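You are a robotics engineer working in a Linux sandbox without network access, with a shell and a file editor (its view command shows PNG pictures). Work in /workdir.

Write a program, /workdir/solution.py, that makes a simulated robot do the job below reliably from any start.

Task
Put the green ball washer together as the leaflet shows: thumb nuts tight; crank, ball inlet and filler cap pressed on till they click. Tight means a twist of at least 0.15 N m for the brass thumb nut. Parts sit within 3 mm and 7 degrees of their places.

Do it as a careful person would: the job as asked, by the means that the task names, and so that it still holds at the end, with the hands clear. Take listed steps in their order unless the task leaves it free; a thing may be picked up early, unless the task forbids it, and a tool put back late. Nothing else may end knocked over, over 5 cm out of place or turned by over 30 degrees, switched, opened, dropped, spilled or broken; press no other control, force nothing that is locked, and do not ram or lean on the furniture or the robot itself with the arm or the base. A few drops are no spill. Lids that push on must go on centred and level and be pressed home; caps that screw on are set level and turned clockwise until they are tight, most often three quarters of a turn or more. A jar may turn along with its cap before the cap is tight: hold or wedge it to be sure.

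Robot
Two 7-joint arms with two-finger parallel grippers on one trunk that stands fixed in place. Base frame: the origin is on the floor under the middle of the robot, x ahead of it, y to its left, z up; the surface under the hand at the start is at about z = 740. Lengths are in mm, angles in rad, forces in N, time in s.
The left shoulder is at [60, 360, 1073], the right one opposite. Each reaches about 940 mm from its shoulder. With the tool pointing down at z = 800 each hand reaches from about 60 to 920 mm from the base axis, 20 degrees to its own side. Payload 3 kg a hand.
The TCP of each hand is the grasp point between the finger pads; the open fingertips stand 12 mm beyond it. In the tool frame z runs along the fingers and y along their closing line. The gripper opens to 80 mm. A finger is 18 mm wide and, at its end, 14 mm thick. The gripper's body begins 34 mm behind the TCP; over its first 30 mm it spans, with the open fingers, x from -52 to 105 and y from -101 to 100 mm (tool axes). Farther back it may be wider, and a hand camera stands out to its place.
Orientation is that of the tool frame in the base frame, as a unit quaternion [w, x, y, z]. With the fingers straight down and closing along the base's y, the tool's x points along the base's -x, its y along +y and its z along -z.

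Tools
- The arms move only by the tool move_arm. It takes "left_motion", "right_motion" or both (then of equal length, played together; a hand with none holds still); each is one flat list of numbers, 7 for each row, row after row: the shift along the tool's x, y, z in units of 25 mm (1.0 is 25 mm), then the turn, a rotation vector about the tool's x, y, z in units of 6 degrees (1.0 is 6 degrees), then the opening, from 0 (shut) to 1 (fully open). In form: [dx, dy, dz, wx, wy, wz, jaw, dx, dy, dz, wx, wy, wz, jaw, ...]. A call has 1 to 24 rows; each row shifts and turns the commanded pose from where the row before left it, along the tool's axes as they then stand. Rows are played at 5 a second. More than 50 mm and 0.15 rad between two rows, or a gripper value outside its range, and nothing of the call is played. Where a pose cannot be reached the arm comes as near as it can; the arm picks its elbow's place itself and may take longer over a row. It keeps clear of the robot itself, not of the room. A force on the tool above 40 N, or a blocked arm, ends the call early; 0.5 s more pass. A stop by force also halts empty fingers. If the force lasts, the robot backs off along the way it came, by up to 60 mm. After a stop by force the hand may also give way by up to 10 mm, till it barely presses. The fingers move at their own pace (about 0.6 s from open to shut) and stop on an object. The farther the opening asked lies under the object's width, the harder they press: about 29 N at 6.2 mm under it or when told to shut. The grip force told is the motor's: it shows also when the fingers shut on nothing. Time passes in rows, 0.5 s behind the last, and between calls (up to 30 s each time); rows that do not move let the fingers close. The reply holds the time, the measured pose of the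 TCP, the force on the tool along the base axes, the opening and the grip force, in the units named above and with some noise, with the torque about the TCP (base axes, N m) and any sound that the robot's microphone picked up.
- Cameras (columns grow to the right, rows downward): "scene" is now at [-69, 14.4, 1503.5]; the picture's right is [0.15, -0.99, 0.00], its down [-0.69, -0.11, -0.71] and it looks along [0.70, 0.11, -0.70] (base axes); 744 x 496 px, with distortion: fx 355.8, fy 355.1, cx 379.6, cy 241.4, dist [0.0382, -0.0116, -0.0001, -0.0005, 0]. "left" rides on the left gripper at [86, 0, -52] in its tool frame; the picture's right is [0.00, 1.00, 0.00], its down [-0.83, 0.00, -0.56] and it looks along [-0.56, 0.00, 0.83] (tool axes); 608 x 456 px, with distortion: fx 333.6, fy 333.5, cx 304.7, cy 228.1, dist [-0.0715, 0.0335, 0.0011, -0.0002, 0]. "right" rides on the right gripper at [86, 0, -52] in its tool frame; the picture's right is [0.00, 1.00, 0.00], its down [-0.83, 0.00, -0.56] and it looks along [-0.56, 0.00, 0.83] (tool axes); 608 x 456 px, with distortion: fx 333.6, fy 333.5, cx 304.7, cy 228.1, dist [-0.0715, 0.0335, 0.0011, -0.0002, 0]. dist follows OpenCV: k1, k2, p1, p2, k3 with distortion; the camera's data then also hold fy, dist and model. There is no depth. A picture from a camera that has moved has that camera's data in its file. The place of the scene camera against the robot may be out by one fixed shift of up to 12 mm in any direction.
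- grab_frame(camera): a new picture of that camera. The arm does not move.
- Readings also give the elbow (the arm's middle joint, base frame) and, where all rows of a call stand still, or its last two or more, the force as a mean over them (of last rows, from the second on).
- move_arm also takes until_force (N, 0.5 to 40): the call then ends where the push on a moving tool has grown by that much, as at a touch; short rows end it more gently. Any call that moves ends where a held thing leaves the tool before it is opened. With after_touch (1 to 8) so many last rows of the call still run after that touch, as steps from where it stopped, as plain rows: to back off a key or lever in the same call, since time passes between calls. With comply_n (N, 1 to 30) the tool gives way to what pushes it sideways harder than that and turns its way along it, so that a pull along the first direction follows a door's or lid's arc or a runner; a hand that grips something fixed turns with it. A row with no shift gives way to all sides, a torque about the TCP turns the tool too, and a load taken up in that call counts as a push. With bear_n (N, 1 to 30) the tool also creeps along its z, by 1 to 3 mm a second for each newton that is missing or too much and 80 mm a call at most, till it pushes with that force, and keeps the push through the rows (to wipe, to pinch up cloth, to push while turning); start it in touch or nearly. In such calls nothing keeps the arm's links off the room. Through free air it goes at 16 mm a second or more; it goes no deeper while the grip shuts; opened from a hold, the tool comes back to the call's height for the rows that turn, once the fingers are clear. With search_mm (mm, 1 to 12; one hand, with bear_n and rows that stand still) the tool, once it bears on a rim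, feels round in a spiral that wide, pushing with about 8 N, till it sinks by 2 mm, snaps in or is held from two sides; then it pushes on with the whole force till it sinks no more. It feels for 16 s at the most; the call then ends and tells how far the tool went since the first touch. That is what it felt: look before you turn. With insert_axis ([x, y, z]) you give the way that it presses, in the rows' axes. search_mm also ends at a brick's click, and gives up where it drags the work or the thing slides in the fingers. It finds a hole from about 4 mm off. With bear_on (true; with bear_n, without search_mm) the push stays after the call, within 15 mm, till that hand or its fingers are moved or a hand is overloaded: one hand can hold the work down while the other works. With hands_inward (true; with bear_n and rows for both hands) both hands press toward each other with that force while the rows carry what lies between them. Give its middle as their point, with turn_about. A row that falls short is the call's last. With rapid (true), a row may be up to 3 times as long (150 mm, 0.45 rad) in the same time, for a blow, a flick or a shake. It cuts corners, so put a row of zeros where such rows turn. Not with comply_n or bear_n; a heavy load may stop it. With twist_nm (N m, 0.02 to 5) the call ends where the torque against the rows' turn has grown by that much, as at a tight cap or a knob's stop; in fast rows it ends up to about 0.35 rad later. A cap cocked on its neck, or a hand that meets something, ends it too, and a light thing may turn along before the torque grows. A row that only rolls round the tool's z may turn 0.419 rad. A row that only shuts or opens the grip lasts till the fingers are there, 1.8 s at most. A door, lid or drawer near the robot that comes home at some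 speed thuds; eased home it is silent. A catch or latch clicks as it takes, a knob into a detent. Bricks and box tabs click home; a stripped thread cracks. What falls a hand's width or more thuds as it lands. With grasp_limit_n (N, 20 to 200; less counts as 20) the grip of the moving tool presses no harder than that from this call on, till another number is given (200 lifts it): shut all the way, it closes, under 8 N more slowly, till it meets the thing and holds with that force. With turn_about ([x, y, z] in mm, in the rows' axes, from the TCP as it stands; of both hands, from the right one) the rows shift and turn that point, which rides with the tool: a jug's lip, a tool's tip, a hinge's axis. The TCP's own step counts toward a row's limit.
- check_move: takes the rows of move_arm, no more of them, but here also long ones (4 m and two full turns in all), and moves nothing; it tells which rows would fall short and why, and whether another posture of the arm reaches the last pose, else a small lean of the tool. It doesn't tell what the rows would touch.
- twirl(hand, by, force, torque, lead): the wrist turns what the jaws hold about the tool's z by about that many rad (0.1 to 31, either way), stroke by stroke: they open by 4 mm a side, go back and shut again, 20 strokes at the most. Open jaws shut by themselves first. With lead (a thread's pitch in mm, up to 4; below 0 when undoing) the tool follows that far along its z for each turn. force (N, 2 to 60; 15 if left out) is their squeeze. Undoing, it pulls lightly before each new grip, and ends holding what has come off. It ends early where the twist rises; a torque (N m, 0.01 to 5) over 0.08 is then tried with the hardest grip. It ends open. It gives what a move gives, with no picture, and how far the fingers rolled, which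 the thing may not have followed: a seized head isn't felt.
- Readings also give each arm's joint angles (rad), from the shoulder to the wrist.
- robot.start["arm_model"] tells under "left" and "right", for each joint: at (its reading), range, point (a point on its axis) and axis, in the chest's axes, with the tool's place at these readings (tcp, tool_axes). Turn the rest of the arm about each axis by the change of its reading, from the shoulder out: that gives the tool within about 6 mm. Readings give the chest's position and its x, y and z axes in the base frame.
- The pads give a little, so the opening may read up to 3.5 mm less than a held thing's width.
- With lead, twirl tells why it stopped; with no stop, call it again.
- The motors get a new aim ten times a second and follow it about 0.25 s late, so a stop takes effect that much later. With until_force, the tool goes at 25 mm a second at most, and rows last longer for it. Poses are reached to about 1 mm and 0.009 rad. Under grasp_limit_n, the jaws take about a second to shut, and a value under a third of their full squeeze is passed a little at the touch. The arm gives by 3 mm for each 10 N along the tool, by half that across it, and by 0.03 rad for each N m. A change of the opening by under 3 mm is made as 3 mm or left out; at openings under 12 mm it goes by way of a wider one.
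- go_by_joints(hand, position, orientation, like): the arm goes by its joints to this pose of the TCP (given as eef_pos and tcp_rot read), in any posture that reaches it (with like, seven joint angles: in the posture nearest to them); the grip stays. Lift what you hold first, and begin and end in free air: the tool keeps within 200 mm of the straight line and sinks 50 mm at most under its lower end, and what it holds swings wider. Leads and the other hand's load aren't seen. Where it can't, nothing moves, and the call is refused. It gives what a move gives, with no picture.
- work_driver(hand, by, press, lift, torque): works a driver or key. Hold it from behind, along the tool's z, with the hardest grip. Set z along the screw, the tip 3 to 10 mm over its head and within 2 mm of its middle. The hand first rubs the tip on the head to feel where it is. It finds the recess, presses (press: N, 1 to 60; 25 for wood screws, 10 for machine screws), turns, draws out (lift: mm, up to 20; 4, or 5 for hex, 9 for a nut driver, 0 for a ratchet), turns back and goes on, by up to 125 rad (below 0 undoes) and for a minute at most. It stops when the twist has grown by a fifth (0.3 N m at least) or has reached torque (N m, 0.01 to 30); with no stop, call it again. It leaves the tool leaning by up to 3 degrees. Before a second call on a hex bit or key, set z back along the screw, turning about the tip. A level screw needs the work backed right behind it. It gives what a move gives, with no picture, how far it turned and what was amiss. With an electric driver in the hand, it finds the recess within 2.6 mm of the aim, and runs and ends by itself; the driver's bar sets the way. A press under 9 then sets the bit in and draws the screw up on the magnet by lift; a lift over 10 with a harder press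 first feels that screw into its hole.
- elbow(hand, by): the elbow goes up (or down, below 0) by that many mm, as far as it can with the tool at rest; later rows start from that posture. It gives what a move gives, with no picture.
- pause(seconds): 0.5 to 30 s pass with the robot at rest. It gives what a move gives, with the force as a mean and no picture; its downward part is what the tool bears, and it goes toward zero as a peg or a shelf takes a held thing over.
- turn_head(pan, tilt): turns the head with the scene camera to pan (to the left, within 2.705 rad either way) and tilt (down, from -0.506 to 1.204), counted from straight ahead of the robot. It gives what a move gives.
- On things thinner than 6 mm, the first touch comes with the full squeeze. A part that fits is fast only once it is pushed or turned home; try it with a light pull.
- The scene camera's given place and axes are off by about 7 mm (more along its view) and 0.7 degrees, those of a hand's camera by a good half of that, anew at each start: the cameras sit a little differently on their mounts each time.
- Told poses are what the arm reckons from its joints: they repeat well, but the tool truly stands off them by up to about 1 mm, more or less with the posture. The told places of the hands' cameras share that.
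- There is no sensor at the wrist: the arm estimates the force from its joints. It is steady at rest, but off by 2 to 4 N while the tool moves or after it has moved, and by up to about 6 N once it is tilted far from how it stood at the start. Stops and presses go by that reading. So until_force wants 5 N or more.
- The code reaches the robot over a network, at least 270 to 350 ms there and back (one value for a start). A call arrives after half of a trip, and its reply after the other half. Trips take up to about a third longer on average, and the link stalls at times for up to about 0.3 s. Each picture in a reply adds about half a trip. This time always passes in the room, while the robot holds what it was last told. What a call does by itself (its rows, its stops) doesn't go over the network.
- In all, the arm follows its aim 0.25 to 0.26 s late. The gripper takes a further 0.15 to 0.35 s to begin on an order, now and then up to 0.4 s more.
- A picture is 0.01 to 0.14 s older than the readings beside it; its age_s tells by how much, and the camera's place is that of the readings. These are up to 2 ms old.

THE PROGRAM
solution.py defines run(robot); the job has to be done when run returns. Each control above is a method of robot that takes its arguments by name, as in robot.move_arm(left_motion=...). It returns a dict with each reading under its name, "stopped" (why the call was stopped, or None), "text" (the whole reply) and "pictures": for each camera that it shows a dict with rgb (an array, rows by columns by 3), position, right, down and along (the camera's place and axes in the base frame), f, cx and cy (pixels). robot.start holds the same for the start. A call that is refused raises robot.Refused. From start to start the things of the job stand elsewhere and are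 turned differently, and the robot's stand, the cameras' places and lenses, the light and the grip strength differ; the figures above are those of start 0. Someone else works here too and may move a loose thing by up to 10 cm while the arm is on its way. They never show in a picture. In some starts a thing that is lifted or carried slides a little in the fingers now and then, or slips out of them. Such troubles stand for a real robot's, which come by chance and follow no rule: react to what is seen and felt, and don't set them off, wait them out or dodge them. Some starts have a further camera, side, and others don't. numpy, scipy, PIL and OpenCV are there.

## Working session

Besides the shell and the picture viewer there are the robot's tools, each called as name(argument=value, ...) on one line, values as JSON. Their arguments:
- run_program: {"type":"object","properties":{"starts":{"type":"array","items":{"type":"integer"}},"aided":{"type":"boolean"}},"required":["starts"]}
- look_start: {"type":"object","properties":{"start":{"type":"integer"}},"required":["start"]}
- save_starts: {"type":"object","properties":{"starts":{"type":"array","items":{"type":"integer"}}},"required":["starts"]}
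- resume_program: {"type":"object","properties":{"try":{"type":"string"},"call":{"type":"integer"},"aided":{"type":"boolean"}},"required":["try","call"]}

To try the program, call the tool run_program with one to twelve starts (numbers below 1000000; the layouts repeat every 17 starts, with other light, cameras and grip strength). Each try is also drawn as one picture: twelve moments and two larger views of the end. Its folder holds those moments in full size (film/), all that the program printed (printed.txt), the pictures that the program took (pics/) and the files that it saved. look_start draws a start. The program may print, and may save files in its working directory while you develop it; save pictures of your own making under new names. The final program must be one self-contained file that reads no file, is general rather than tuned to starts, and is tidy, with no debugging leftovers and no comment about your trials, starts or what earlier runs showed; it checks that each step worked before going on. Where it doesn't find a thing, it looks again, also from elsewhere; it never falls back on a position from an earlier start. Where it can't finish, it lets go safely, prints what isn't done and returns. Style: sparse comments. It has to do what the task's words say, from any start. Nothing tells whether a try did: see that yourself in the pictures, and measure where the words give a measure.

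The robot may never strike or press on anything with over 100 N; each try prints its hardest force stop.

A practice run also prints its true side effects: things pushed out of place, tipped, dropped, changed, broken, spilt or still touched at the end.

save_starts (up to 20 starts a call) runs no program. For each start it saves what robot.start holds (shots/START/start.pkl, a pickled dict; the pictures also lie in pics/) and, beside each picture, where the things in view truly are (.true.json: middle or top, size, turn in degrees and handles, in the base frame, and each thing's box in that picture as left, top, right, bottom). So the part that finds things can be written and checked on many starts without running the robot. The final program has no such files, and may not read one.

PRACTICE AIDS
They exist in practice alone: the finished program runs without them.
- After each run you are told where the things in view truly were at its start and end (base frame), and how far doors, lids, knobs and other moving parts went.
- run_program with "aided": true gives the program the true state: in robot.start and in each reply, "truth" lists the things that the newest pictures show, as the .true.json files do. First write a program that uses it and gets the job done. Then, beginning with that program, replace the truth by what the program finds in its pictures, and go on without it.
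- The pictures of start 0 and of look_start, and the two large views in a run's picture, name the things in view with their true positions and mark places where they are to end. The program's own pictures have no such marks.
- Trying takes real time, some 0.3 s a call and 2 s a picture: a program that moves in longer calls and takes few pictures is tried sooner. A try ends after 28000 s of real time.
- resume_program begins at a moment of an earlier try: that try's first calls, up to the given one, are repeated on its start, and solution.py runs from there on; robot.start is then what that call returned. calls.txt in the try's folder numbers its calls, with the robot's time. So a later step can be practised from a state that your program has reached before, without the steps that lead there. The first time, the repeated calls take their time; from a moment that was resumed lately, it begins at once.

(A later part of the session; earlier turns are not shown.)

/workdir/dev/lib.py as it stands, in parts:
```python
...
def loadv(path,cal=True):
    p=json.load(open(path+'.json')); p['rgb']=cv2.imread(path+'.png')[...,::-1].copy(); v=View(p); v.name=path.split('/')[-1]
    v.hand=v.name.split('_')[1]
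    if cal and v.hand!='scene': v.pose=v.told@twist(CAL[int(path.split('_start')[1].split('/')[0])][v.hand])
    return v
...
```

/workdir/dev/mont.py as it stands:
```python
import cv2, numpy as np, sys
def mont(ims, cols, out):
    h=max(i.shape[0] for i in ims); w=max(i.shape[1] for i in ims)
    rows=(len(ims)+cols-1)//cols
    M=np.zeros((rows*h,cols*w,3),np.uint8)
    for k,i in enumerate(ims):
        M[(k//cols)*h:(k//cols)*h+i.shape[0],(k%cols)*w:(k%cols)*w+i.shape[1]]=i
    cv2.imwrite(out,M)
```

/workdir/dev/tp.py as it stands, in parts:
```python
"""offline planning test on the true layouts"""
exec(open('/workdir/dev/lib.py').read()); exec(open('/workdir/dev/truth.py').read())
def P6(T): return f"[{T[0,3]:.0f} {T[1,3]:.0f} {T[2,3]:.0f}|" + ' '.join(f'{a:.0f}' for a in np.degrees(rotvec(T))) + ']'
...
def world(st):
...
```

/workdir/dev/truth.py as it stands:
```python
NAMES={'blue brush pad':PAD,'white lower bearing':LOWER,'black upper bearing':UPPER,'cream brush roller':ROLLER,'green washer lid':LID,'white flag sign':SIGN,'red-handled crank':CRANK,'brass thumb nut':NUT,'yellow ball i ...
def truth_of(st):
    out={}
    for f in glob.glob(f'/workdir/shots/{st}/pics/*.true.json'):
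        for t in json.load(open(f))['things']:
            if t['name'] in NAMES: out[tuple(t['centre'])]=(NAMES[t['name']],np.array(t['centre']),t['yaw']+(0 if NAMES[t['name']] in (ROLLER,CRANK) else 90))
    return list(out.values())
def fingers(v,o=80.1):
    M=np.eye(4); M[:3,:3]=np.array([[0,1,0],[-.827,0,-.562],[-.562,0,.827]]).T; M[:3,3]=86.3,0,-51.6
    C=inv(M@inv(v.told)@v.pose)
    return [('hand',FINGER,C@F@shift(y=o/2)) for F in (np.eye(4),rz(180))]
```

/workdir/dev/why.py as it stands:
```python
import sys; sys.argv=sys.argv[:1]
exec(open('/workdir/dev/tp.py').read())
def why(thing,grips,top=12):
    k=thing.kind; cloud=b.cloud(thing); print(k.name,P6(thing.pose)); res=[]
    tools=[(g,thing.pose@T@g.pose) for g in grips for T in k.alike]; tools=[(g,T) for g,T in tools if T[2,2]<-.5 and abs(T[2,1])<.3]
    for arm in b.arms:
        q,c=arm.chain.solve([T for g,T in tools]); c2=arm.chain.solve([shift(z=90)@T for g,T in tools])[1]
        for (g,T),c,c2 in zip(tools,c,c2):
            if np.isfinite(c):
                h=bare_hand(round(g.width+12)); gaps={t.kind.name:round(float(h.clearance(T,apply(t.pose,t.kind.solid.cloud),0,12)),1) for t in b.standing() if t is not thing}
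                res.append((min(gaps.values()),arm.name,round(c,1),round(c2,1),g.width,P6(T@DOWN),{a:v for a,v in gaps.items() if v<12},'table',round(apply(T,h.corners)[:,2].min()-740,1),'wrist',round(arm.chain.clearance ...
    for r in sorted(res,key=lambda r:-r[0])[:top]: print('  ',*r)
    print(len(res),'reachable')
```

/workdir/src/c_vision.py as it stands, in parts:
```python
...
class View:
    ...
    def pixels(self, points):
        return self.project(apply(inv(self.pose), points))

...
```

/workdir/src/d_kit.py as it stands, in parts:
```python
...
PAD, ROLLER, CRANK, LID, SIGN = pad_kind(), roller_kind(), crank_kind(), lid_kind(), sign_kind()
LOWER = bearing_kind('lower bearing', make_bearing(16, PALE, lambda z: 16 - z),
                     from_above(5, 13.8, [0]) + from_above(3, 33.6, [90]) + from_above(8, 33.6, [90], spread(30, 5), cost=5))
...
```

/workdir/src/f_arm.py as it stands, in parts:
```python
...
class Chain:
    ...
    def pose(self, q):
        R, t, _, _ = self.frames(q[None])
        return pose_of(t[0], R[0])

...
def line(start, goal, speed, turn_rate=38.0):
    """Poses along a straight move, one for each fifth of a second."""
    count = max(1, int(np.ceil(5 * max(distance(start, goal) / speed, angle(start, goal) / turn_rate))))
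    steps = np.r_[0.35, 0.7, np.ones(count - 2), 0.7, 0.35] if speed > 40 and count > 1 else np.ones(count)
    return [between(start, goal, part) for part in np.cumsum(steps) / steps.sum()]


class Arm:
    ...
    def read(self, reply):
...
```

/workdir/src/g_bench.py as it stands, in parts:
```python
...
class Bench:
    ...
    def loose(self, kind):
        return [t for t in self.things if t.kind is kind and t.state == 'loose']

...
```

```bash
cd /workdir; cat dev/map.py | head -20; python3 dev/map.py 11 12 14 9 10 2 2>&1 | tail -3
```

```text
import sys; A=sys.argv[1:]; sys.argv=sys.argv[:1]
exec(open('/workdir/dev/tp.py').read())
def draw(b,tag=''):
    im=np.full((560,860,3),200,np.uint8)
    for t in sorted(b.standing(),key=lambda t:t.middle[2]):
        s=t.kind.solid
        for piece,c in zip(np.split(apply(t.pose,s.corners),s.cuts),s.colours):
            cv2.fillConvexPoly(im,cv2.convexHull(np.int32(np.c_[520-piece[:,1],1040-piece[:,0]])),[int(v) for v in PAL[c]])
    for x in range(500,1040,100): cv2.putText(im,str(x),(0,1044-x),0,.4,(0,0,255))
    for y in range(-300,520,100): cv2.putText(im,str(y),(510-y,555),0,.4,(0,0,255))
    cv2.putText(im,tag,(40,20),0,.7,(0,0,255),2); return im
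if A: mont([draw(world(int(s)).bench,s) for s in A],2,'/workdir/v/a.png')
```

View /workdir/v/a.png

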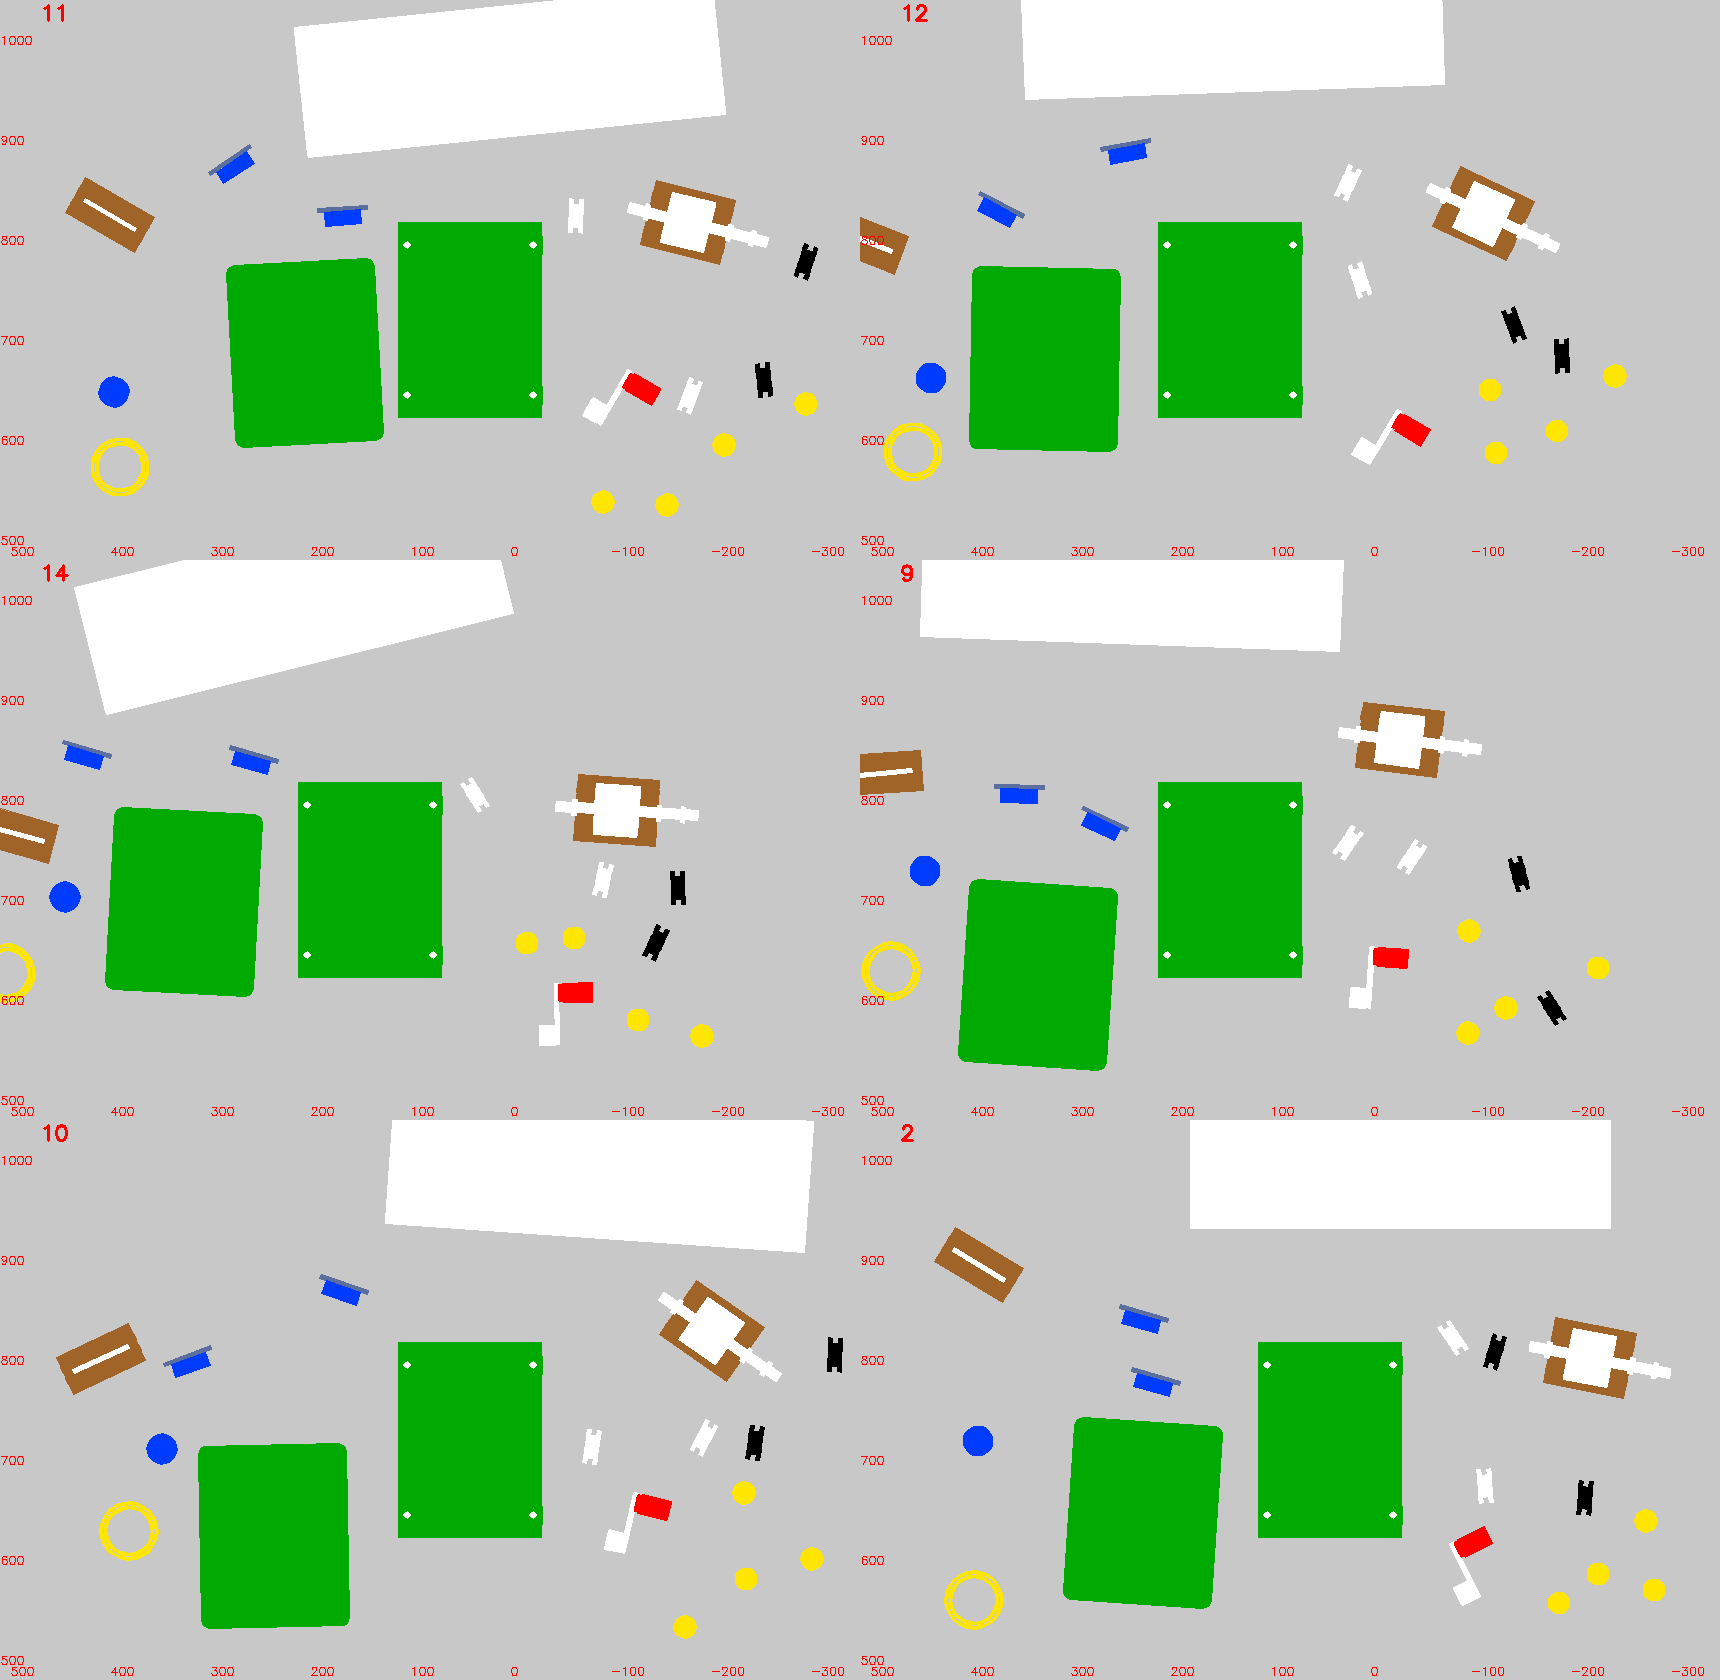

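```bash
cd /workdir; export OMP_NUM_THREADS=1 OPENBLAS_NUM_THREADS=1; (PULL=60 timeout 560 python3 dev/tp.py 12 9 14 11 0 2 10 > /tmp/tp1.txt 2>&1 & PULL=110 timeout 560 python3 dev/tp.py 12 9 14 11 0 2 10 > /tmp/tp2.txt 2>&1; wait); cut -c1-150 /tmp/tp1.txt; echo; cut -c1-150 /tmp/tp2.txt
cat > /tmp/a.py <<'E'
exec(open('/workdir/dev/lib.py').read())
ims=[]
for st in range(0,17):
    v=loadv(f'/workdir/shots/{st}/pics/000_scene',False)
    X_,Y_=np.meshgrid(np.arange(1150,300,-4),np.arange(800,-650,-4),indexing='ij')
    uv=v.pixels(np.stack([X_,Y_,np.full_like(X_,740)],-1).reshape(-1,3).astype(float)).reshape(*X_.shape,2).astype(np.float32)
    im=cv2.remap(np.ascontiguousarray(v.rgb[...,::-1]),uv,None,cv2.INTER_LINEAR)
    for x in (400,500): cv2.line(im,(0,(1150-x)//4),(400,(1150-x)//4),(0,0,255),1)
    cv2.putText(im,str(st),(3,14),0,.5,(0,255,255),1); ims.append(im)
mont(ims,4,'/workdir/v/a.png')
E
python3 /tmp/a.py
```

```text
12 12s fbp:l10 nbp:l15/t30>30 rlb:r30/t-10>-10@695,-27 rlb:l3 LEFT LOWER BEARING NONE r:r6/t-20>-10 rub:r1 lub:r5/t20>20 c:r1 l:l0 nrtn:l3 nltn:l3 flt
9 9s fbp:l10 nbp:l15 rlb:r3 llb:l14 r:r9/t-40>-10 rub:r1 lub:l2 c:r2 l:l0 nrtn:l3 nltn:r3 fltn:l3 frtn:r20/t-8>-8 fc:l3 bi:l2 s:l0
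14 17s fbp:l10/t-10>-10 nbp:l13/t-10>-10 rlb:r3 llb:r110S/t32>32@592,26 llb:l33S@832,286 llb:l2 r:r5/t-0>-10 rub:l1 lub:r6/t20>20 c:r2 l:l0 nrtn:l3 nl
11 17s fbp:l11/t-10>-10 nbp:l30/t30>30 rlb:r6 llb:r38S/t18>18@683,-178 llb:r3 r:r3/t-10>-0 rub:r1 lub:r2 c:r1 l:l2 nrtn:r3 nltn:r3 fltn:l3 frtn:r3 fc:
0 19s fbp:l10 nbp:l17/t40>40 rlb:r21/t-10>-10@729,-281 rlb:r4 llb:r25@549,-101 llb:l4/t10>10 r:r2 rub:r1 lub:r2 c:r2 l:l1 nrtn:r3 nltn:l3 fltn:l7 frtn
2 17s fbp:l10 nbp:l12/t-10>-10 rlb:r21@685,-126 rlb:r3 llb:r40S/t32>32@605,-166 llb:l2 r:r3 rub:r1 lub:r4/t-10>-10 c:r2 l:l0 nrtn:r3 nltn:r3 fltn:l3 f
10 15s fbp:l10 nbp:l13/t-20>-20 rlb:r5 llb:r21/t-10>-10@581,-147 llb:l2 r:r3/t-10>-0 rub:r1 lub:r2 c:r2 l:l1 nrtn:r3 nltn:r3 fltn:r21/t-16>-16 frtn:r3

12 7s fbp:l10 nbp:l15/t30>30 rlb:l4 LEFT LOWER BEARING NONE r:r4/t-20>-0 rub:r1 lub:r3/t-10>-10 c:r1 l:l0 nrtn:l3 nltn:l3 fltn:l3 frtn:r3 fc:l3 bi:l2 
9 9s fbp:l10 nbp:l12 rlb:r3 llb:l11 r:r7/t-40>-0 rub:r1 lub:l2 c:r2 l:l0 nrtn:l3 nltn:r3 fltn:l3 frtn:r3 fc:l3 bi:l2 s:l0
14 10s fbp:l10/t-10>-10 nbp:l13/t-10>-10 rlb:r3 llb:l12/t-20>-20 r:r3 rub:l1 lub:r3/t-10>-10 c:r2 l:l0 nrtn:l3 nltn:l3 fltn:l3 frtn:l22/t24>24 fc:l3 b
11 18s fbp:l11/t-10>-10 nbp:l30/t30>30 rlb:r6 llb:r35S/t-18>-18@583,-118 llb:l2 r:r3/t-10>-0 rub:r1 lub:r2 c:r1 l:l2 nrtn:r3 nltn:r3 fltn:l3 frtn:r3 f
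0 20s fbp:l10 nbp:l17/t40>40 rlb:r19@729,-281 rlb:r3 llb:r24@549,-101 llb:l4 r:r2 rub:r1 lub:r2 c:r2 l:l1 nrtn:r3 nltn:l3 fltn:r5 frtn:r3 fc:l3 bi:l2 
2 13s fbp:l10 nbp:l12/t-10>-10 rlb:r9/t-10>-10 llb:r21@605,-166 llb:l3 r:r3 rub:r1 lub:r4/t-10>-10 c:r2 l:l1 nrtn:r3 nltn:r3 fltn:l3 frtn:r3 fc:l3 bi:
10 8s fbp:l10 nbp:l13/t-20>-20 rlb:r5 llb:r5/t10>10 r:r3/t-10>-0 rub:r1 lub:r2 c:r2 l:l1 nrtn:r3 nltn:r3 fltn:r5 frtn:r3 fc:l3 bi:l2 s:l1
```

View /workdir/v/a.png

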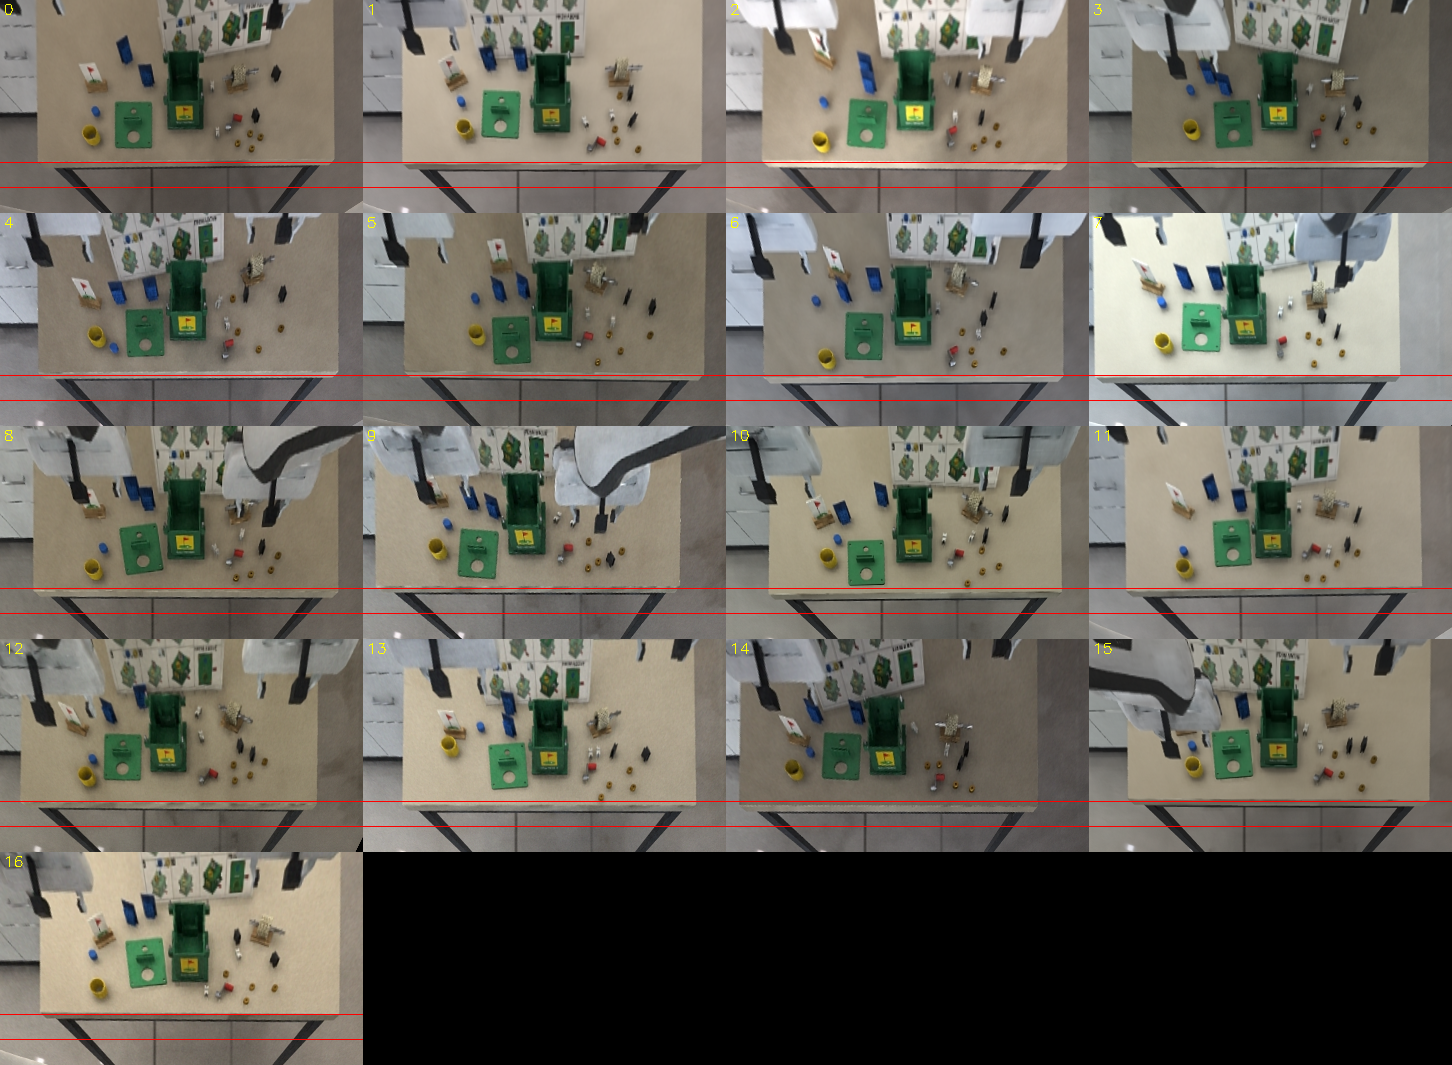

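```bash
cd /workdir; cat > /tmp/a.py <<'E'
exec(open('/workdir/dev/why.py').read())
b=world(12).bench
t=max(b.loose(LOWER),key=lambda t:t.pose[0,3]); b.things=[u for u in b.things if u.kind not in (LOWER,PAD) or u is t]
why(t,[*LOWER.grips,*LOWER.spare,*[g for g in LOWER.skewed if g.up[2]>.9]],22)
E
PULL=110 python3 /tmp/a.py | cut -c1-200
```

```text
lower bearing [857 32 740|0 0 -25]
   12.0 left 7.6 6.0 13.8 [857 32 760|-40 9 150] {} table 5.0 wrist -20
   12.0 left 5.1 0.2 13.8 [857 32 760|-7 -30 -24] {} table 5.0 wrist -20
   12.0 left 7.1 6.8 13.8 [855 33 756|-44 10 149] {} table 1.2 wrist -31
   12.0 left 4.5 0.2 13.8 [855 33 756|-7 -32 -24] {} table 1.2 wrist -31
   12.0 left 14.3 12.2 13.8 [855 33 756|-56 12 146] {} table 1.2 wrist -52
   12.0 left 5.1 0.6 13.8 [855 33 756|-9 -41 -24] {} table -13.8 wrist -52
   12.0 left 8.3 1.8 13.8 [854 33 756|-10 -47 -24] {} table -25.4 wrist -51
   12.0 left 8.3 1.8 13.8 [854 33 756|-10 -47 -24] {} table -25.4 wrist -51
   12.0 left 5.1 0.6 13.8 [855 33 756|-9 -41 -24] {} table -13.8 wrist -52
   12.0 left 14.3 12.2 13.8 [855 33 756|-56 12 146] {} table 1.2 wrist -52
   12.0 left 4.5 0.2 13.8 [855 33 756|-7 -32 -24] {} table 1.2 wrist -31
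   12.0 left 7.1 6.8 13.8 [855 33 756|-44 10 149] {} table 1.2 wrist -31
   12.0 left 4.8 0.2 13.8 [857 32 759|-7 -31 -24] {} table 4.0 wrist -27
   12.0 left 7.3 6.4 13.8 [857 32 759|-43 10 150] {} table 4.0 wrist -27
   12.0 left 5.2 0.6 13.8 [857 32 759|-9 -41 -24] {} table -11.0 wrist -50
   12.0 left 13.5 11.7 13.8 [857 32 759|-56 12 146] {} table 4.0 wrist -50
   12.0 left 17.4 5.6 33.51686142824236 [857 32 759|-48 33 102] {} table 4.0 wrist -46
   12.0 left 13.0 3.2 28.751150572225253 [857 32 759|-15 -29 -54] {} table 4.0 wrist -15
   12.0 left 8.9 2.8 28.751150572225253 [857 32 759|-20 -39 -52] {} table -11.0 wrist -55
   12.0 left 12.8 14.3 28.751150572225253 [857 32 759|-45 24 118] {} table 4.0 wrist -55
   12.0 left 9.0 3.7 28.751150572225253 [857 32 759|-54 28 116] {} table 4.0 wrist -57
   12.0 left 6.6 1.2 22.026096318233847 [857 32 759|-11 -31 -39] {} table 4.0 wrist -20
41 reachable
```

```bash
cd /workdir; ls; wc -l src/* dev/*; ls runs | tail -5
```

```text
dev
pics
runs
shots
solution.py
src
src_bak1
src_bak2
src_bak3
src_bak4
start0
v
    237 src/a_geom.py
    174 src/b_models.py
    216 src/c_vision.py
    185 src/d_kit.py
    195 src/e_find.py
    164 src/f_arm.py
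    305 src/g_bench.py
    132 src/h_plan.py
    367 src/i_job.py
     39 dev/ba.py
     37 dev/base.py
      9 dev/build.py
     65 dev/dims.py
     15 dev/ex1.py
    122 dev/harness.py
     30 dev/inhand.py
     24 dev/kin.py
      1 dev/leaflets.pkl
     28 dev/lib.py
      3 dev/log.sh
     12 dev/map.py
     44 dev/mc.py
      8 dev/mont.py
     49 dev/motion.py
     16 dev/names.py
     18 dev/q1.py
     17 dev/q2.py
     11 dev/q3.py
     24 dev/q4.py
     11 dev/q5.py
     17 dev/q6.py
      9 dev/q7.py
     11 dev/q8.py
     15 dev/q9.py
     32 dev/show.py
      0 dev/src_old
      3 dev/sub.py
     19 dev/sum.py
     27 dev/t.py
     16 dev/t2.py
     25 dev/tools.py
     34 dev/tp.py
     11 dev/truth.py
     13 dev/why.py
     12 dev/x1.py
     29 dev/x2.py
     25 dev/x3.py
     10 dev/x4.py
     24 dev/x5.py
     23 dev/x6.py
     26 dev/x7.py
     13 dev/x8.py
     18 dev/x9.py
   2970 total
027_start111
027_start112
028_start105
029_start104
030_start107wc: dev/src_old: Is a directory
```

```bash
cd /workdir; cat src/a_*.py src/b_*.py
```

```text
"""Assembles the green ball washer with two arms and their hand cameras."""
import re
from collections import Counter, namedtuple
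from functools import cached_property, lru_cache

import cv2
import numpy as np
from scipy.optimize import least_squares
from scipy.spatial import Delaunay, cKDTree
from scipy.spatial.distance import cdist
from scipy.spatial.transform import Rotation

X, Y, Z = np.eye(3)
inv = np.linalg.inv
rad = np.radians


# ---------------------------------------------------------------- poses

def unit(v):
    return v / np.maximum(np.linalg.norm(v, axis=-1, keepdims=True), 1e-9)


def shift(x=0.0, y=0.0, z=0.0):
    T = np.eye(4)
    T[:3, 3] = x, y, z
    return T


def turn(vector):
    T = np.eye(4)
    T[:3, :3] = cv2.Rodrigues(np.asarray(vector, float))[0]
    return T


def rx(deg):
    return turn(X * rad(deg))


def ry(deg):
    return turn(Y * rad(deg))


def rz(deg):
    return turn(Z * rad(deg))


def twist(v):
    """A small motion: three shifts in mm, then a rotation vector in degrees."""
    return shift(*v[:3]) @ turn(rad(v[3:6]))


def twists(*axes):
    """All small motions made of the values given for each of the six numbers."""
    v = np.stack(np.meshgrid(*axes, indexing='ij'), -1).reshape(-1, 6).astype(float)
    T = np.tile(np.eye(4), (len(v), 1, 1))
    T[:, :3, :3], T[:, :3, 3] = Rotation.from_rotvec(rad(v[:, 3:])).as_matrix(), v[:, :3]
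    return T


def spread(most, step):
    return np.arange(-round(most / step), round(most / step) + 1) * step


def pose_of(position, axes):
    u, _, vt = np.linalg.svd(np.asarray(axes, float))
    T = shift(*position)
    T[:3, :3] = u @ vt
    return T


def distance(A, B):
    return np.linalg.norm(A[:3, 3] - B[:3, 3])


def rotvec(T):
    return Rotation.from_matrix(T[:3, :3]).as_rotvec()


def angle(A, B):
    return np.degrees(np.linalg.norm(rotvec(inv(A) @ B)))


def apply(T, points):
    return points @ T[:3, :3].T + T[:3, 3]


def placed(T, position):
    T = T.copy()
    T[:3, 3] = position
    return T


def between(A, B, part):
    return placed(A @ turn(rotvec(inv(A) @ B) * part), A[:3, 3] + (B[:3, 3] - A[:3, 3]) * part)


def heading(T):
    return np.degrees(np.arctan2(T[1, 0] - T[0, 1], T[0, 0] + T[1, 1]))


DOWN = ry(180)
ALONG_X = np.array([[0, 0, 1, 0], [1, 0, 0, 0], [0, 1, 0, 0], [0, 0, 0, 1.0]])
ALONG_Y = np.array([[1, 0, 0, 0], [0, 0, 1, 0], [0, 1, 0, 0], [0, 0, 0, 1.0]])


# ---------------------------------------------------------------- solids

def arc(x, y, radius, start=0.0, stop=360.0, count=24, closed=False):
    a = rad(np.linspace(start, stop, count, endpoint=closed))
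    return np.c_[x + radius * np.cos(a), y + radius * np.sin(a)]


class Solid:
    """A union of convex prisms, with points sampled on its edges and its skin."""

    def __init__(self, step=2.0, bevel=0.3):
        self.step, self.bevel = step, bevel
        self.hulls, self.bounds, self.colours, self.prints, self.lines, self.patches = ([] for _ in range(6))

    def add_edge(self, T, a, b, n1, n2, radius, kind=0):
        count = max(1, round(np.linalg.norm(b - a) / self.step))
        points = apply(T, a + np.outer((np.arange(count) + 0.5) / count, b - a))
        rest = np.r_[(np.array([unit(b - a), n1, n2]) @ T[:3, :3].T).ravel(), radius, kind]
        self.lines.append(np.c_[points, np.tile(rest, (count, 1))])

    def prism(self, outline, low, high, colour, T=np.eye(4), bevel=None, edges=True):
        bevel = self.bevel if bevel is None else bevel
        a = np.c_[np.array(outline, float), np.zeros(len(outline))]
        if np.cross(a, np.roll(a, -1, 0))[:, 2].sum() < 0:
            a = a[::-1]
        b = np.roll(a, -1, 0)
        out = unit(np.cross(b - a, Z))
        normals = np.r_[out, [Z, -Z]] @ T[:3, :3].T
        offsets = np.r_[(out * a).sum(1), high, -low] + normals @ T[:3, 3]
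        self.hulls.append((normals, offsets))
        self.bounds.append(apply(T, np.r_[a + low * Z, a + high * Z]))
        self.colours.append(colour)
        levels = np.linspace(low, high, max(2, round((high - low) / self.step)) * 2 + 1)[1::2]
        for i in range(len(a)):
            count = max(1, round(np.linalg.norm(b[i] - a[i]) / self.step))
            row = a[i] + np.outer((np.arange(count) + 0.5) / count, b[i] - a[i])
            self.add_skin(T, (row[:, None] + levels[:, None] * Z).reshape(-1, 3), out[i], colour)
            if edges:
                self.add_edge(T, a[i] + high * Z, b[i] + high * Z, out[i], Z, bevel)
                self.add_edge(T, a[i] + low * Z, b[i] + low * Z, out[i], -Z, bevel)
                smooth = out[i] @ out[i - 1] > 0.9
                self.add_edge(T, a[i] + low * Z, a[i] + high * Z, out[i - 1], out[i], bevel, kind=smooth)
        axes = [np.linspace(p, q, max(1, round((q - p) / self.step)) * 2 + 1)[1::2]
                for p, q in zip(a.min(0), a.max(0))]
        grid = np.stack(np.meshgrid(*axes), -1).reshape(-1, 3)
        grid = grid[(grid @ out.T < (out * a).sum(1)).all(1)]
        self.add_skin(T, grid + high * Z, Z, colour)
        self.add_skin(T, grid + low * Z, -Z, colour)

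    def add_skin(self, T, points, normal, colour):
        self.patches.append(np.c_[apply(T, points), np.tile(np.r_[T[:3, :3] @ normal, colour], (len(points), 1))])

    def box(self, x0, x1, y0, y1, z0, z1, colour, **how):
        self.prism([(x0, y0), (x1, y0), (x1, y1), (x0, y1)], z0, z1, colour, **how)

    def rod(self, x, y, radius, low, high, colour, **how):
        self.prism(arc(x, y, radius * 1.003, count=28), low, high, colour, **how)

    def tube(self, inner, outer, low, high, colour):
        a, b = arc(0, 0, inner * 1.002, count=32), arc(0, 0, outer * 1.002, count=32)
        for i in range(32):
            self.prism([a[i], b[i], b[i - 1], a[i - 1]], low, high, colour, edges=False)
            for ring, sign in ((a, -1), (b, 1)):
                p, q, r = np.c_[ring[[i - 2, i - 1, i]], np.zeros(3)]
                before, out = sign * unit(p + q), sign * unit(q + r)
                self.add_edge(np.eye(4), q + high * Z, r + high * Z, out, Z, self.bevel)
                self.add_edge(np.eye(4), q + low * Z, r + low * Z, out, -Z, self.bevel)
                if sign > 0:
                    self.add_edge(np.eye(4), q + low * Z, q + high * Z, before, out, self.bevel, kind=1)

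    def mark(self, outline, level, T=np.eye(4), side=1, colour=None):
        """An outline on a flat face: the rim of a hole or the border of a print."""
        a = np.c_[np.array(outline, float), np.full(len(outline), level)]
        for p, q in zip(a, np.roll(a, -1, 0)):
            self.add_edge(T, p, q, side * Z, side * Z, 0.0, kind=2)
        if colour:
            self.prints.append((apply(T, a), side * T[:3, 2], colour))

    def depth(self, points):
        """About how far points lie outside the solid; negative inside."""
        return np.maximum.reduceat(points @ self.normals.T - self.offsets, self.first, axis=1).min(1)

    def finish(self):
        self.normals = np.concatenate([h[0] for h in self.hulls]).astype(np.float32)
        self.offsets = np.concatenate([h[1] for h in self.hulls]).astype(np.float32)
        self.first = np.cumsum([0] + [len(h[1]) for h in self.hulls[:-1]])
        self.corners = np.concatenate(self.bounds)
        self.cuts = np.cumsum([len(b) for b in self.bounds])[:-1]
        self.middle = (self.corners.min(0) + self.corners.max(0)) / 2
        self.radius = np.linalg.norm(self.corners - self.middle, axis=1).max()
        e = np.concatenate(self.lines or [np.zeros((0, 14))])
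        p, n1, n2 = e[:, :3], e[:, 6:9], e[:, 9:12]
        free = self.depth(p + 0.02 * (n1 + n2)) > 0
        for a, b in ((n1, n2), (n2, n1)):
            free &= self.depth(p + 0.02 * a - 0.1 * unit(b - a * (a * b).sum(1, keepdims=True))) > 0
        self.edges = e[free | (e[:, 13] == 2)]
        skin = np.concatenate(self.patches)
        self.skin = skin[self.depth(skin[:, :3] + 0.1 * skin[:, 3:6]) > 0]
        cloud = np.r_[self.edges[:, :3], self.skin[:, :3]]
        self.cloud = cloud[np.unique(np.floor(cloud / 3.5), axis=0, return_index=True)[1]].astype(np.float32)
        return self

    def hides(self, eye, points):
        """Which points the solid covers as seen from the eye."""
        near = (self.normals @ eye - self.offsets).astype(np.float32)
        rate = (points - eye).astype(np.float32) @ self.normals.T
        rate[np.abs(rate) < 1e-6] = 1e-6
        at = -near / rate
        enter = np.maximum.reduceat(np.where(rate < 0, at, 0), self.first, axis=1)
        leave = np.minimum.reduceat(np.where(rate > 0, at, 1), self.first, axis=1)
        return (enter < leave).any(1)

    def seen_edges(self, eye):
        """Visible edge points, their directions, and how rounded they look (0 for outlines and marks)."""
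        e = self.edges
        f1, f2 = (((eye - e[:, :3]) * e[:, k:k + 3]).sum(1) > 0 for k in (6, 9))
        rim = f1 != f2
        keep = rim | (f1 & (e[:, 13] != 1))
        e, rim = e[keep], rim[keep]
        p, along, n1, n2, radius = e[:, :3], e[:, 3:6], e[:, 6:9], e[:, 9:12], e[:, 12:13]
        side = unit(np.cross(along, eye - p))
        out = np.where(rim[:, None], side * np.sign((side * (n1 + n2)).sum(1, keepdims=True)), unit(n1 + n2))
        free = ~self.hides(eye, p + 0.1 * out + 0.3 * unit(eye - p))
        p = p + radius * (out - (n1 + n2) / (1 + (n1 * n2).sum(1, keepdims=True)))
        return p[free], along[free], np.where(rim, 0, radius[:, 0])[free]

    def seen_skin(self, eye, most=400):
        s = self.skin[(unit(eye - self.skin[:, :3]) * self.skin[:, 3:6]).sum(1) > 0.15]
        s = s[np.linspace(0, len(s) - 1, min(most, len(s))).astype(int)]
        return s[~self.hides(eye, s[:, :3] + 0.2 * s[:, 3:6])]

# ---------------------------------------------------------------- shapes, in mm: x away from the robot, y left, z up

TABLE, GREEN, BLUE, YELLOW, RED, BLACK, PALE, WOOD, SLATE = range(9)


def make_tub():
    s = Solid(4.0, 0.2)
    s.box(-97.8, 97.8, -71.5, 71.5, 0, 8.5, GREEN, bevel=2)
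    for a in (1, -1):
        s.box(a * 85, a * 90, -55, 55, 8.5, 99, GREEN, bevel=1)
        s.box(a * 70, a * 85, -30, 30, 8.5, 37.2, GREEN, bevel=1.5)
        wall = sorted((a * 50, a * 55))
        s.box(-12.2, 12.2, *wall, 8.5, 51, GREEN)
        for b in (1, -1):
            s.prism([(b * 12.2, 8.5), (b * 85, 8.5), (b * 85, 99), (b * 14.2, 99), (b * 12.2, 97)], *wall, GREEN, ALONG_Y)
            s.box(b * 66, b * 84, a * 55, a * 72, 83, 97.5, GREEN, bevel=1.5)
            s.rod(b * 75, a * 63, 3, 97.5, 116, PALE, bevel=1)
            s.box(a * 76.6, a * 85, b * 25.7, b * 30, 37.2, 75, GREEN)
            s.box(a * 76.6, a * 78.6, b * 20.7, b * 25.7, 37.2, 75, GREEN)
    s.mark([(-30.3, 35), (30.3, 35), (30.3, 86), (-30.3, 86)], -90.2, ALONG_X, side=-1, colour=YELLOW)
    return s.finish()


def make_bearing(height, colour, level):
    s = Solid(1.5, 0.3)
    groove = arc(0, 0, 5.6, 0, 180, 7, closed=True)
    for (x0, z0), (x1, z1) in zip(groove, groove[1:]):
        s.prism([(x0, level(z0)), (x1, level(z1)), (x1, level(height)), (x0, level(height))], -6.9, 6.9, colour, ALONG_Y)
    for a in (1, -1):
        s.box(a * 5.6, a * 11.5, -6.9, 6.9, 0, height, colour)
        for b in (1, -1):
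            s.box(a * 11.5, a * 16.8, b * 3.1, b * 6.9, 0, height, colour)
    return s.finish()


def make_pad():
    s = Solid(2.0, 0.4)
    s.box(-2, 2, -25, 25, 0, 60, SLATE)
    s.box(-16, -2, -18.3, 18.3, 1.2, 45.4, BLUE, bevel=1)
    return s.finish()


def make_roller():
    s = Solid(2.0, 0.3)
    for low, high in ((-81.5, -22), (22, 61)):
        s.rod(0, 0, 5, low, high, PALE, T=ALONG_Y)
    for y in (42.3, -42.3, -66.3):
        s.rod(0, 0, 8, y - 2.1, y + 2.1, PALE, T=ALONG_Y)
    s.rod(0, 0, 25.7, -22, 22, PALE, T=ALONG_Y, bevel=1.5)
    return s.finish()


def make_crank():
    s = Solid(1.5, 0.5)
    s.rod(0, 0, 10, -16, 0, PALE, T=ALONG_Y)
    plate = np.r_[arc(6, 5.6, 4, 0, 90, 5, True), arc(-6, 5.6, 4, 90, 180, 5, True), arc(0, -42, 10, 180, 360, 13, True)]
    s.prism(plate, -20.4, -16, PALE, ALONG_Y)
    s.rod(0, -42, 8.3, -24.4, -20.4, RED, T=ALONG_Y, edges=False)
    s.rod(0, -42, 9.7, -54.3, -24.4, RED, T=ALONG_Y, bevel=1.6)
    s.mark(arc(0, 0, 5.25), 0, ALONG_Y)
    return s.finish()


def make_lid():
    s = Solid(3.0, 0.5)
    corners = ((1, 1, 0), (-1, 1, 90), (-1, -1, 180), (1, -1, 270))
    s.prism(np.concatenate([arc(a * 83, b * 66, 8, t, t + 90, 5, True) for a, b, t in corners]), 0, 5, GREEN)
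    s.box(-1, 13, -35.3, 35.3, 5, 25, GREEN)
    s.mark([(3.6, -30.5), (8.3, -30.5), (8.3, 30.5), (3.6, 30.5)], 25)
    s.mark(arc(-47, 0, 25.3, count=48), 5)
    s.mark(arc(55, 0, 10.7), 5)
    for a, b, _ in corners:
        s.mark(arc(a * 75, b * 63, 3.6, count=12), 5)
    return s.finish()


def make_nut():
    s = Solid(1.5, 1.2)
    s.rod(0, 0, 11, 0, 12, YELLOW)
    s.mark(arc(0, 0, 3.5, count=14), 12)
    s.mark(arc(0, 0, 3.5, count=14), 0, side=-1)
    return s.finish()


def make_inlet():
    s = Solid(3.0, 0.5)
    s.tube(26.3, 29, 7, 31, YELLOW)
    s.tube(22, 24.8, 0, 7, YELLOW)
    return s.finish()


def make_cap():
    s = Solid(1.5, 2.0)
    s.rod(0, 0, 15, 7, 20, BLUE)
    s.rod(0, 0, 10, 0, 7, BLUE)
    return s.finish()


def make_sign():
    s = Solid(2.0, 0.4)
    s.box(-2, 2, -30, 30, 0, 70, PALE)
    s.mark([(3.5, 44.4), (-18.1, 54), (3.5, 63.4)], -2.1, ALONG_X, side=-1, colour=RED)
    return s.finish()


def make_rest(colour, *boxes):
    s = Solid(4.0)
    for box in boxes:
        s.box(*box, colour, edges=False)
    return s.finish()


def make_leaflet():
    s = Solid(8.0)
    s.box(0, 4, -210, 210, 0, 302, PALE, T=ry(25), edges=False)
    s.mark([(-210, 0), (210, 0), (210, 302), (-210, 302)], 0, ry(25) @ ALONG_X, side=-1)
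    return s.finish()


def make_finger():
    """What a finger may hide, with y counted from its pad's face."""
    s = Solid(8.0)
    s.box(-10.8, 10.8, -0.5, 15, -6.3, 10.3, BLACK, edges=False)
    s.prism([(7, -5), (16, -5), (30, -22), (30, -36), (8, -36)], -11.5, 11.5, BLACK, ALONG_X, edges=False)
    return s.finish()


def make_finger_marks():
    """The sharp edges of the open fingers' dark pads, as the hand's camera sees them."""
    s = Solid(0.7)
    s.box(-1, 1, -1, 1, 200, 201, BLACK, edges=False)
    for side in (1, -1):
        for a, b in (((-9.6, 43, -5), (-9.6, 47.5, -5)), ((9.6, 42.5, 9), (9.6, 47.5, 9)),
                     ((9.6, 48.85, -3), (9.6, 48.85, 7)), ((-7.6, 48.85, -5), (7.6, 48.85, -5))):
            s.add_edge(np.eye(4), np.multiply(a, (1, side, 1)), np.multiply(b, (1, side, 1)), X, X, 0.0, kind=2)
    return s.finish()




class Hand:
    """The room that a gripper with its camera, and what it holds, takes up."""

    def __init__(self, opening, load=None):
        plain, half = np.eye(4), opening / 2
        boxes = [(plain, (-20.5, -102, -104), (20.5, 102, -34)), (plain, (-32, -36, -104), (32, 36, -48)),
                 (plain, (-53, -16, -82), (-20, 16, -44)), (plain, (28, -13, -106), (95, 13, -70)),
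                 (shift(86, 0, -52) @ ry(-34), (-14, -16, -38), (14, 16, -9)),
                 (plain, (-26, -93, -142), (26, 0, -104)), (plain, (-11, 0, -122), (11, 96, -104))]
        boxes += [(rz(yaw), (-45, -19, -160), (45, 19, -104)) for yaw in (0, 45, 90, 135)]
        for side in (plain, rz(180)):
            boxes += [(side, (-9.5, half, -6), (9.5, half + 14, 12)), (side, (-10.5, half, -16), (10.5, half + 21, -6)),
                      (side, (-10.5, half, -34), (10.5, half + 27, -16))]
        if load:
            boxes.append((load[1], load[0].corners.min(0), load[0].corners.max(0)))
        frames = [T @ shift(*np.add(low, high) / 2) for T, low, high in boxes]
        self.halves = np.float32([np.subtract(high, low) / 2 for _, low, high in boxes])
        self.axes = np.concatenate([T[:3, :3] for T in frames], 1).astype(np.float32)
        self.offsets = np.concatenate([T[:3, 3] @ T[:3, :3] for T in frames]).astype(np.float32)
        signs = np.array(list(np.ndindex(2, 2, 2))) * 2 - 1
        self.corners = np.concatenate([apply(T, signs * h) for T, h in zip(frames, self.halves)])

    def clearance(self, T, cloud, level, most=25.0):
        """The gap between the hand at T and the points of a cloud or the table."""
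        points = apply(inv(T).astype(np.float32), cloud)
        points = points[((points > self.corners.min(0) - most) & (points < self.corners.max(0) + most)).all(1)]
        beyond = np.abs(points @ self.axes - self.offsets).reshape(len(points), len(self.halves), 3) - self.halves
        gap = np.sqrt(np.square(np.maximum(beyond, 0)).sum(2).min(initial=most ** 2))
        return min(gap, 2 * (apply(T, self.corners)[:, 2].min() - level))


@lru_cache(None)
def bare_hand(opening):
    return Hand(min(80, opening))
```

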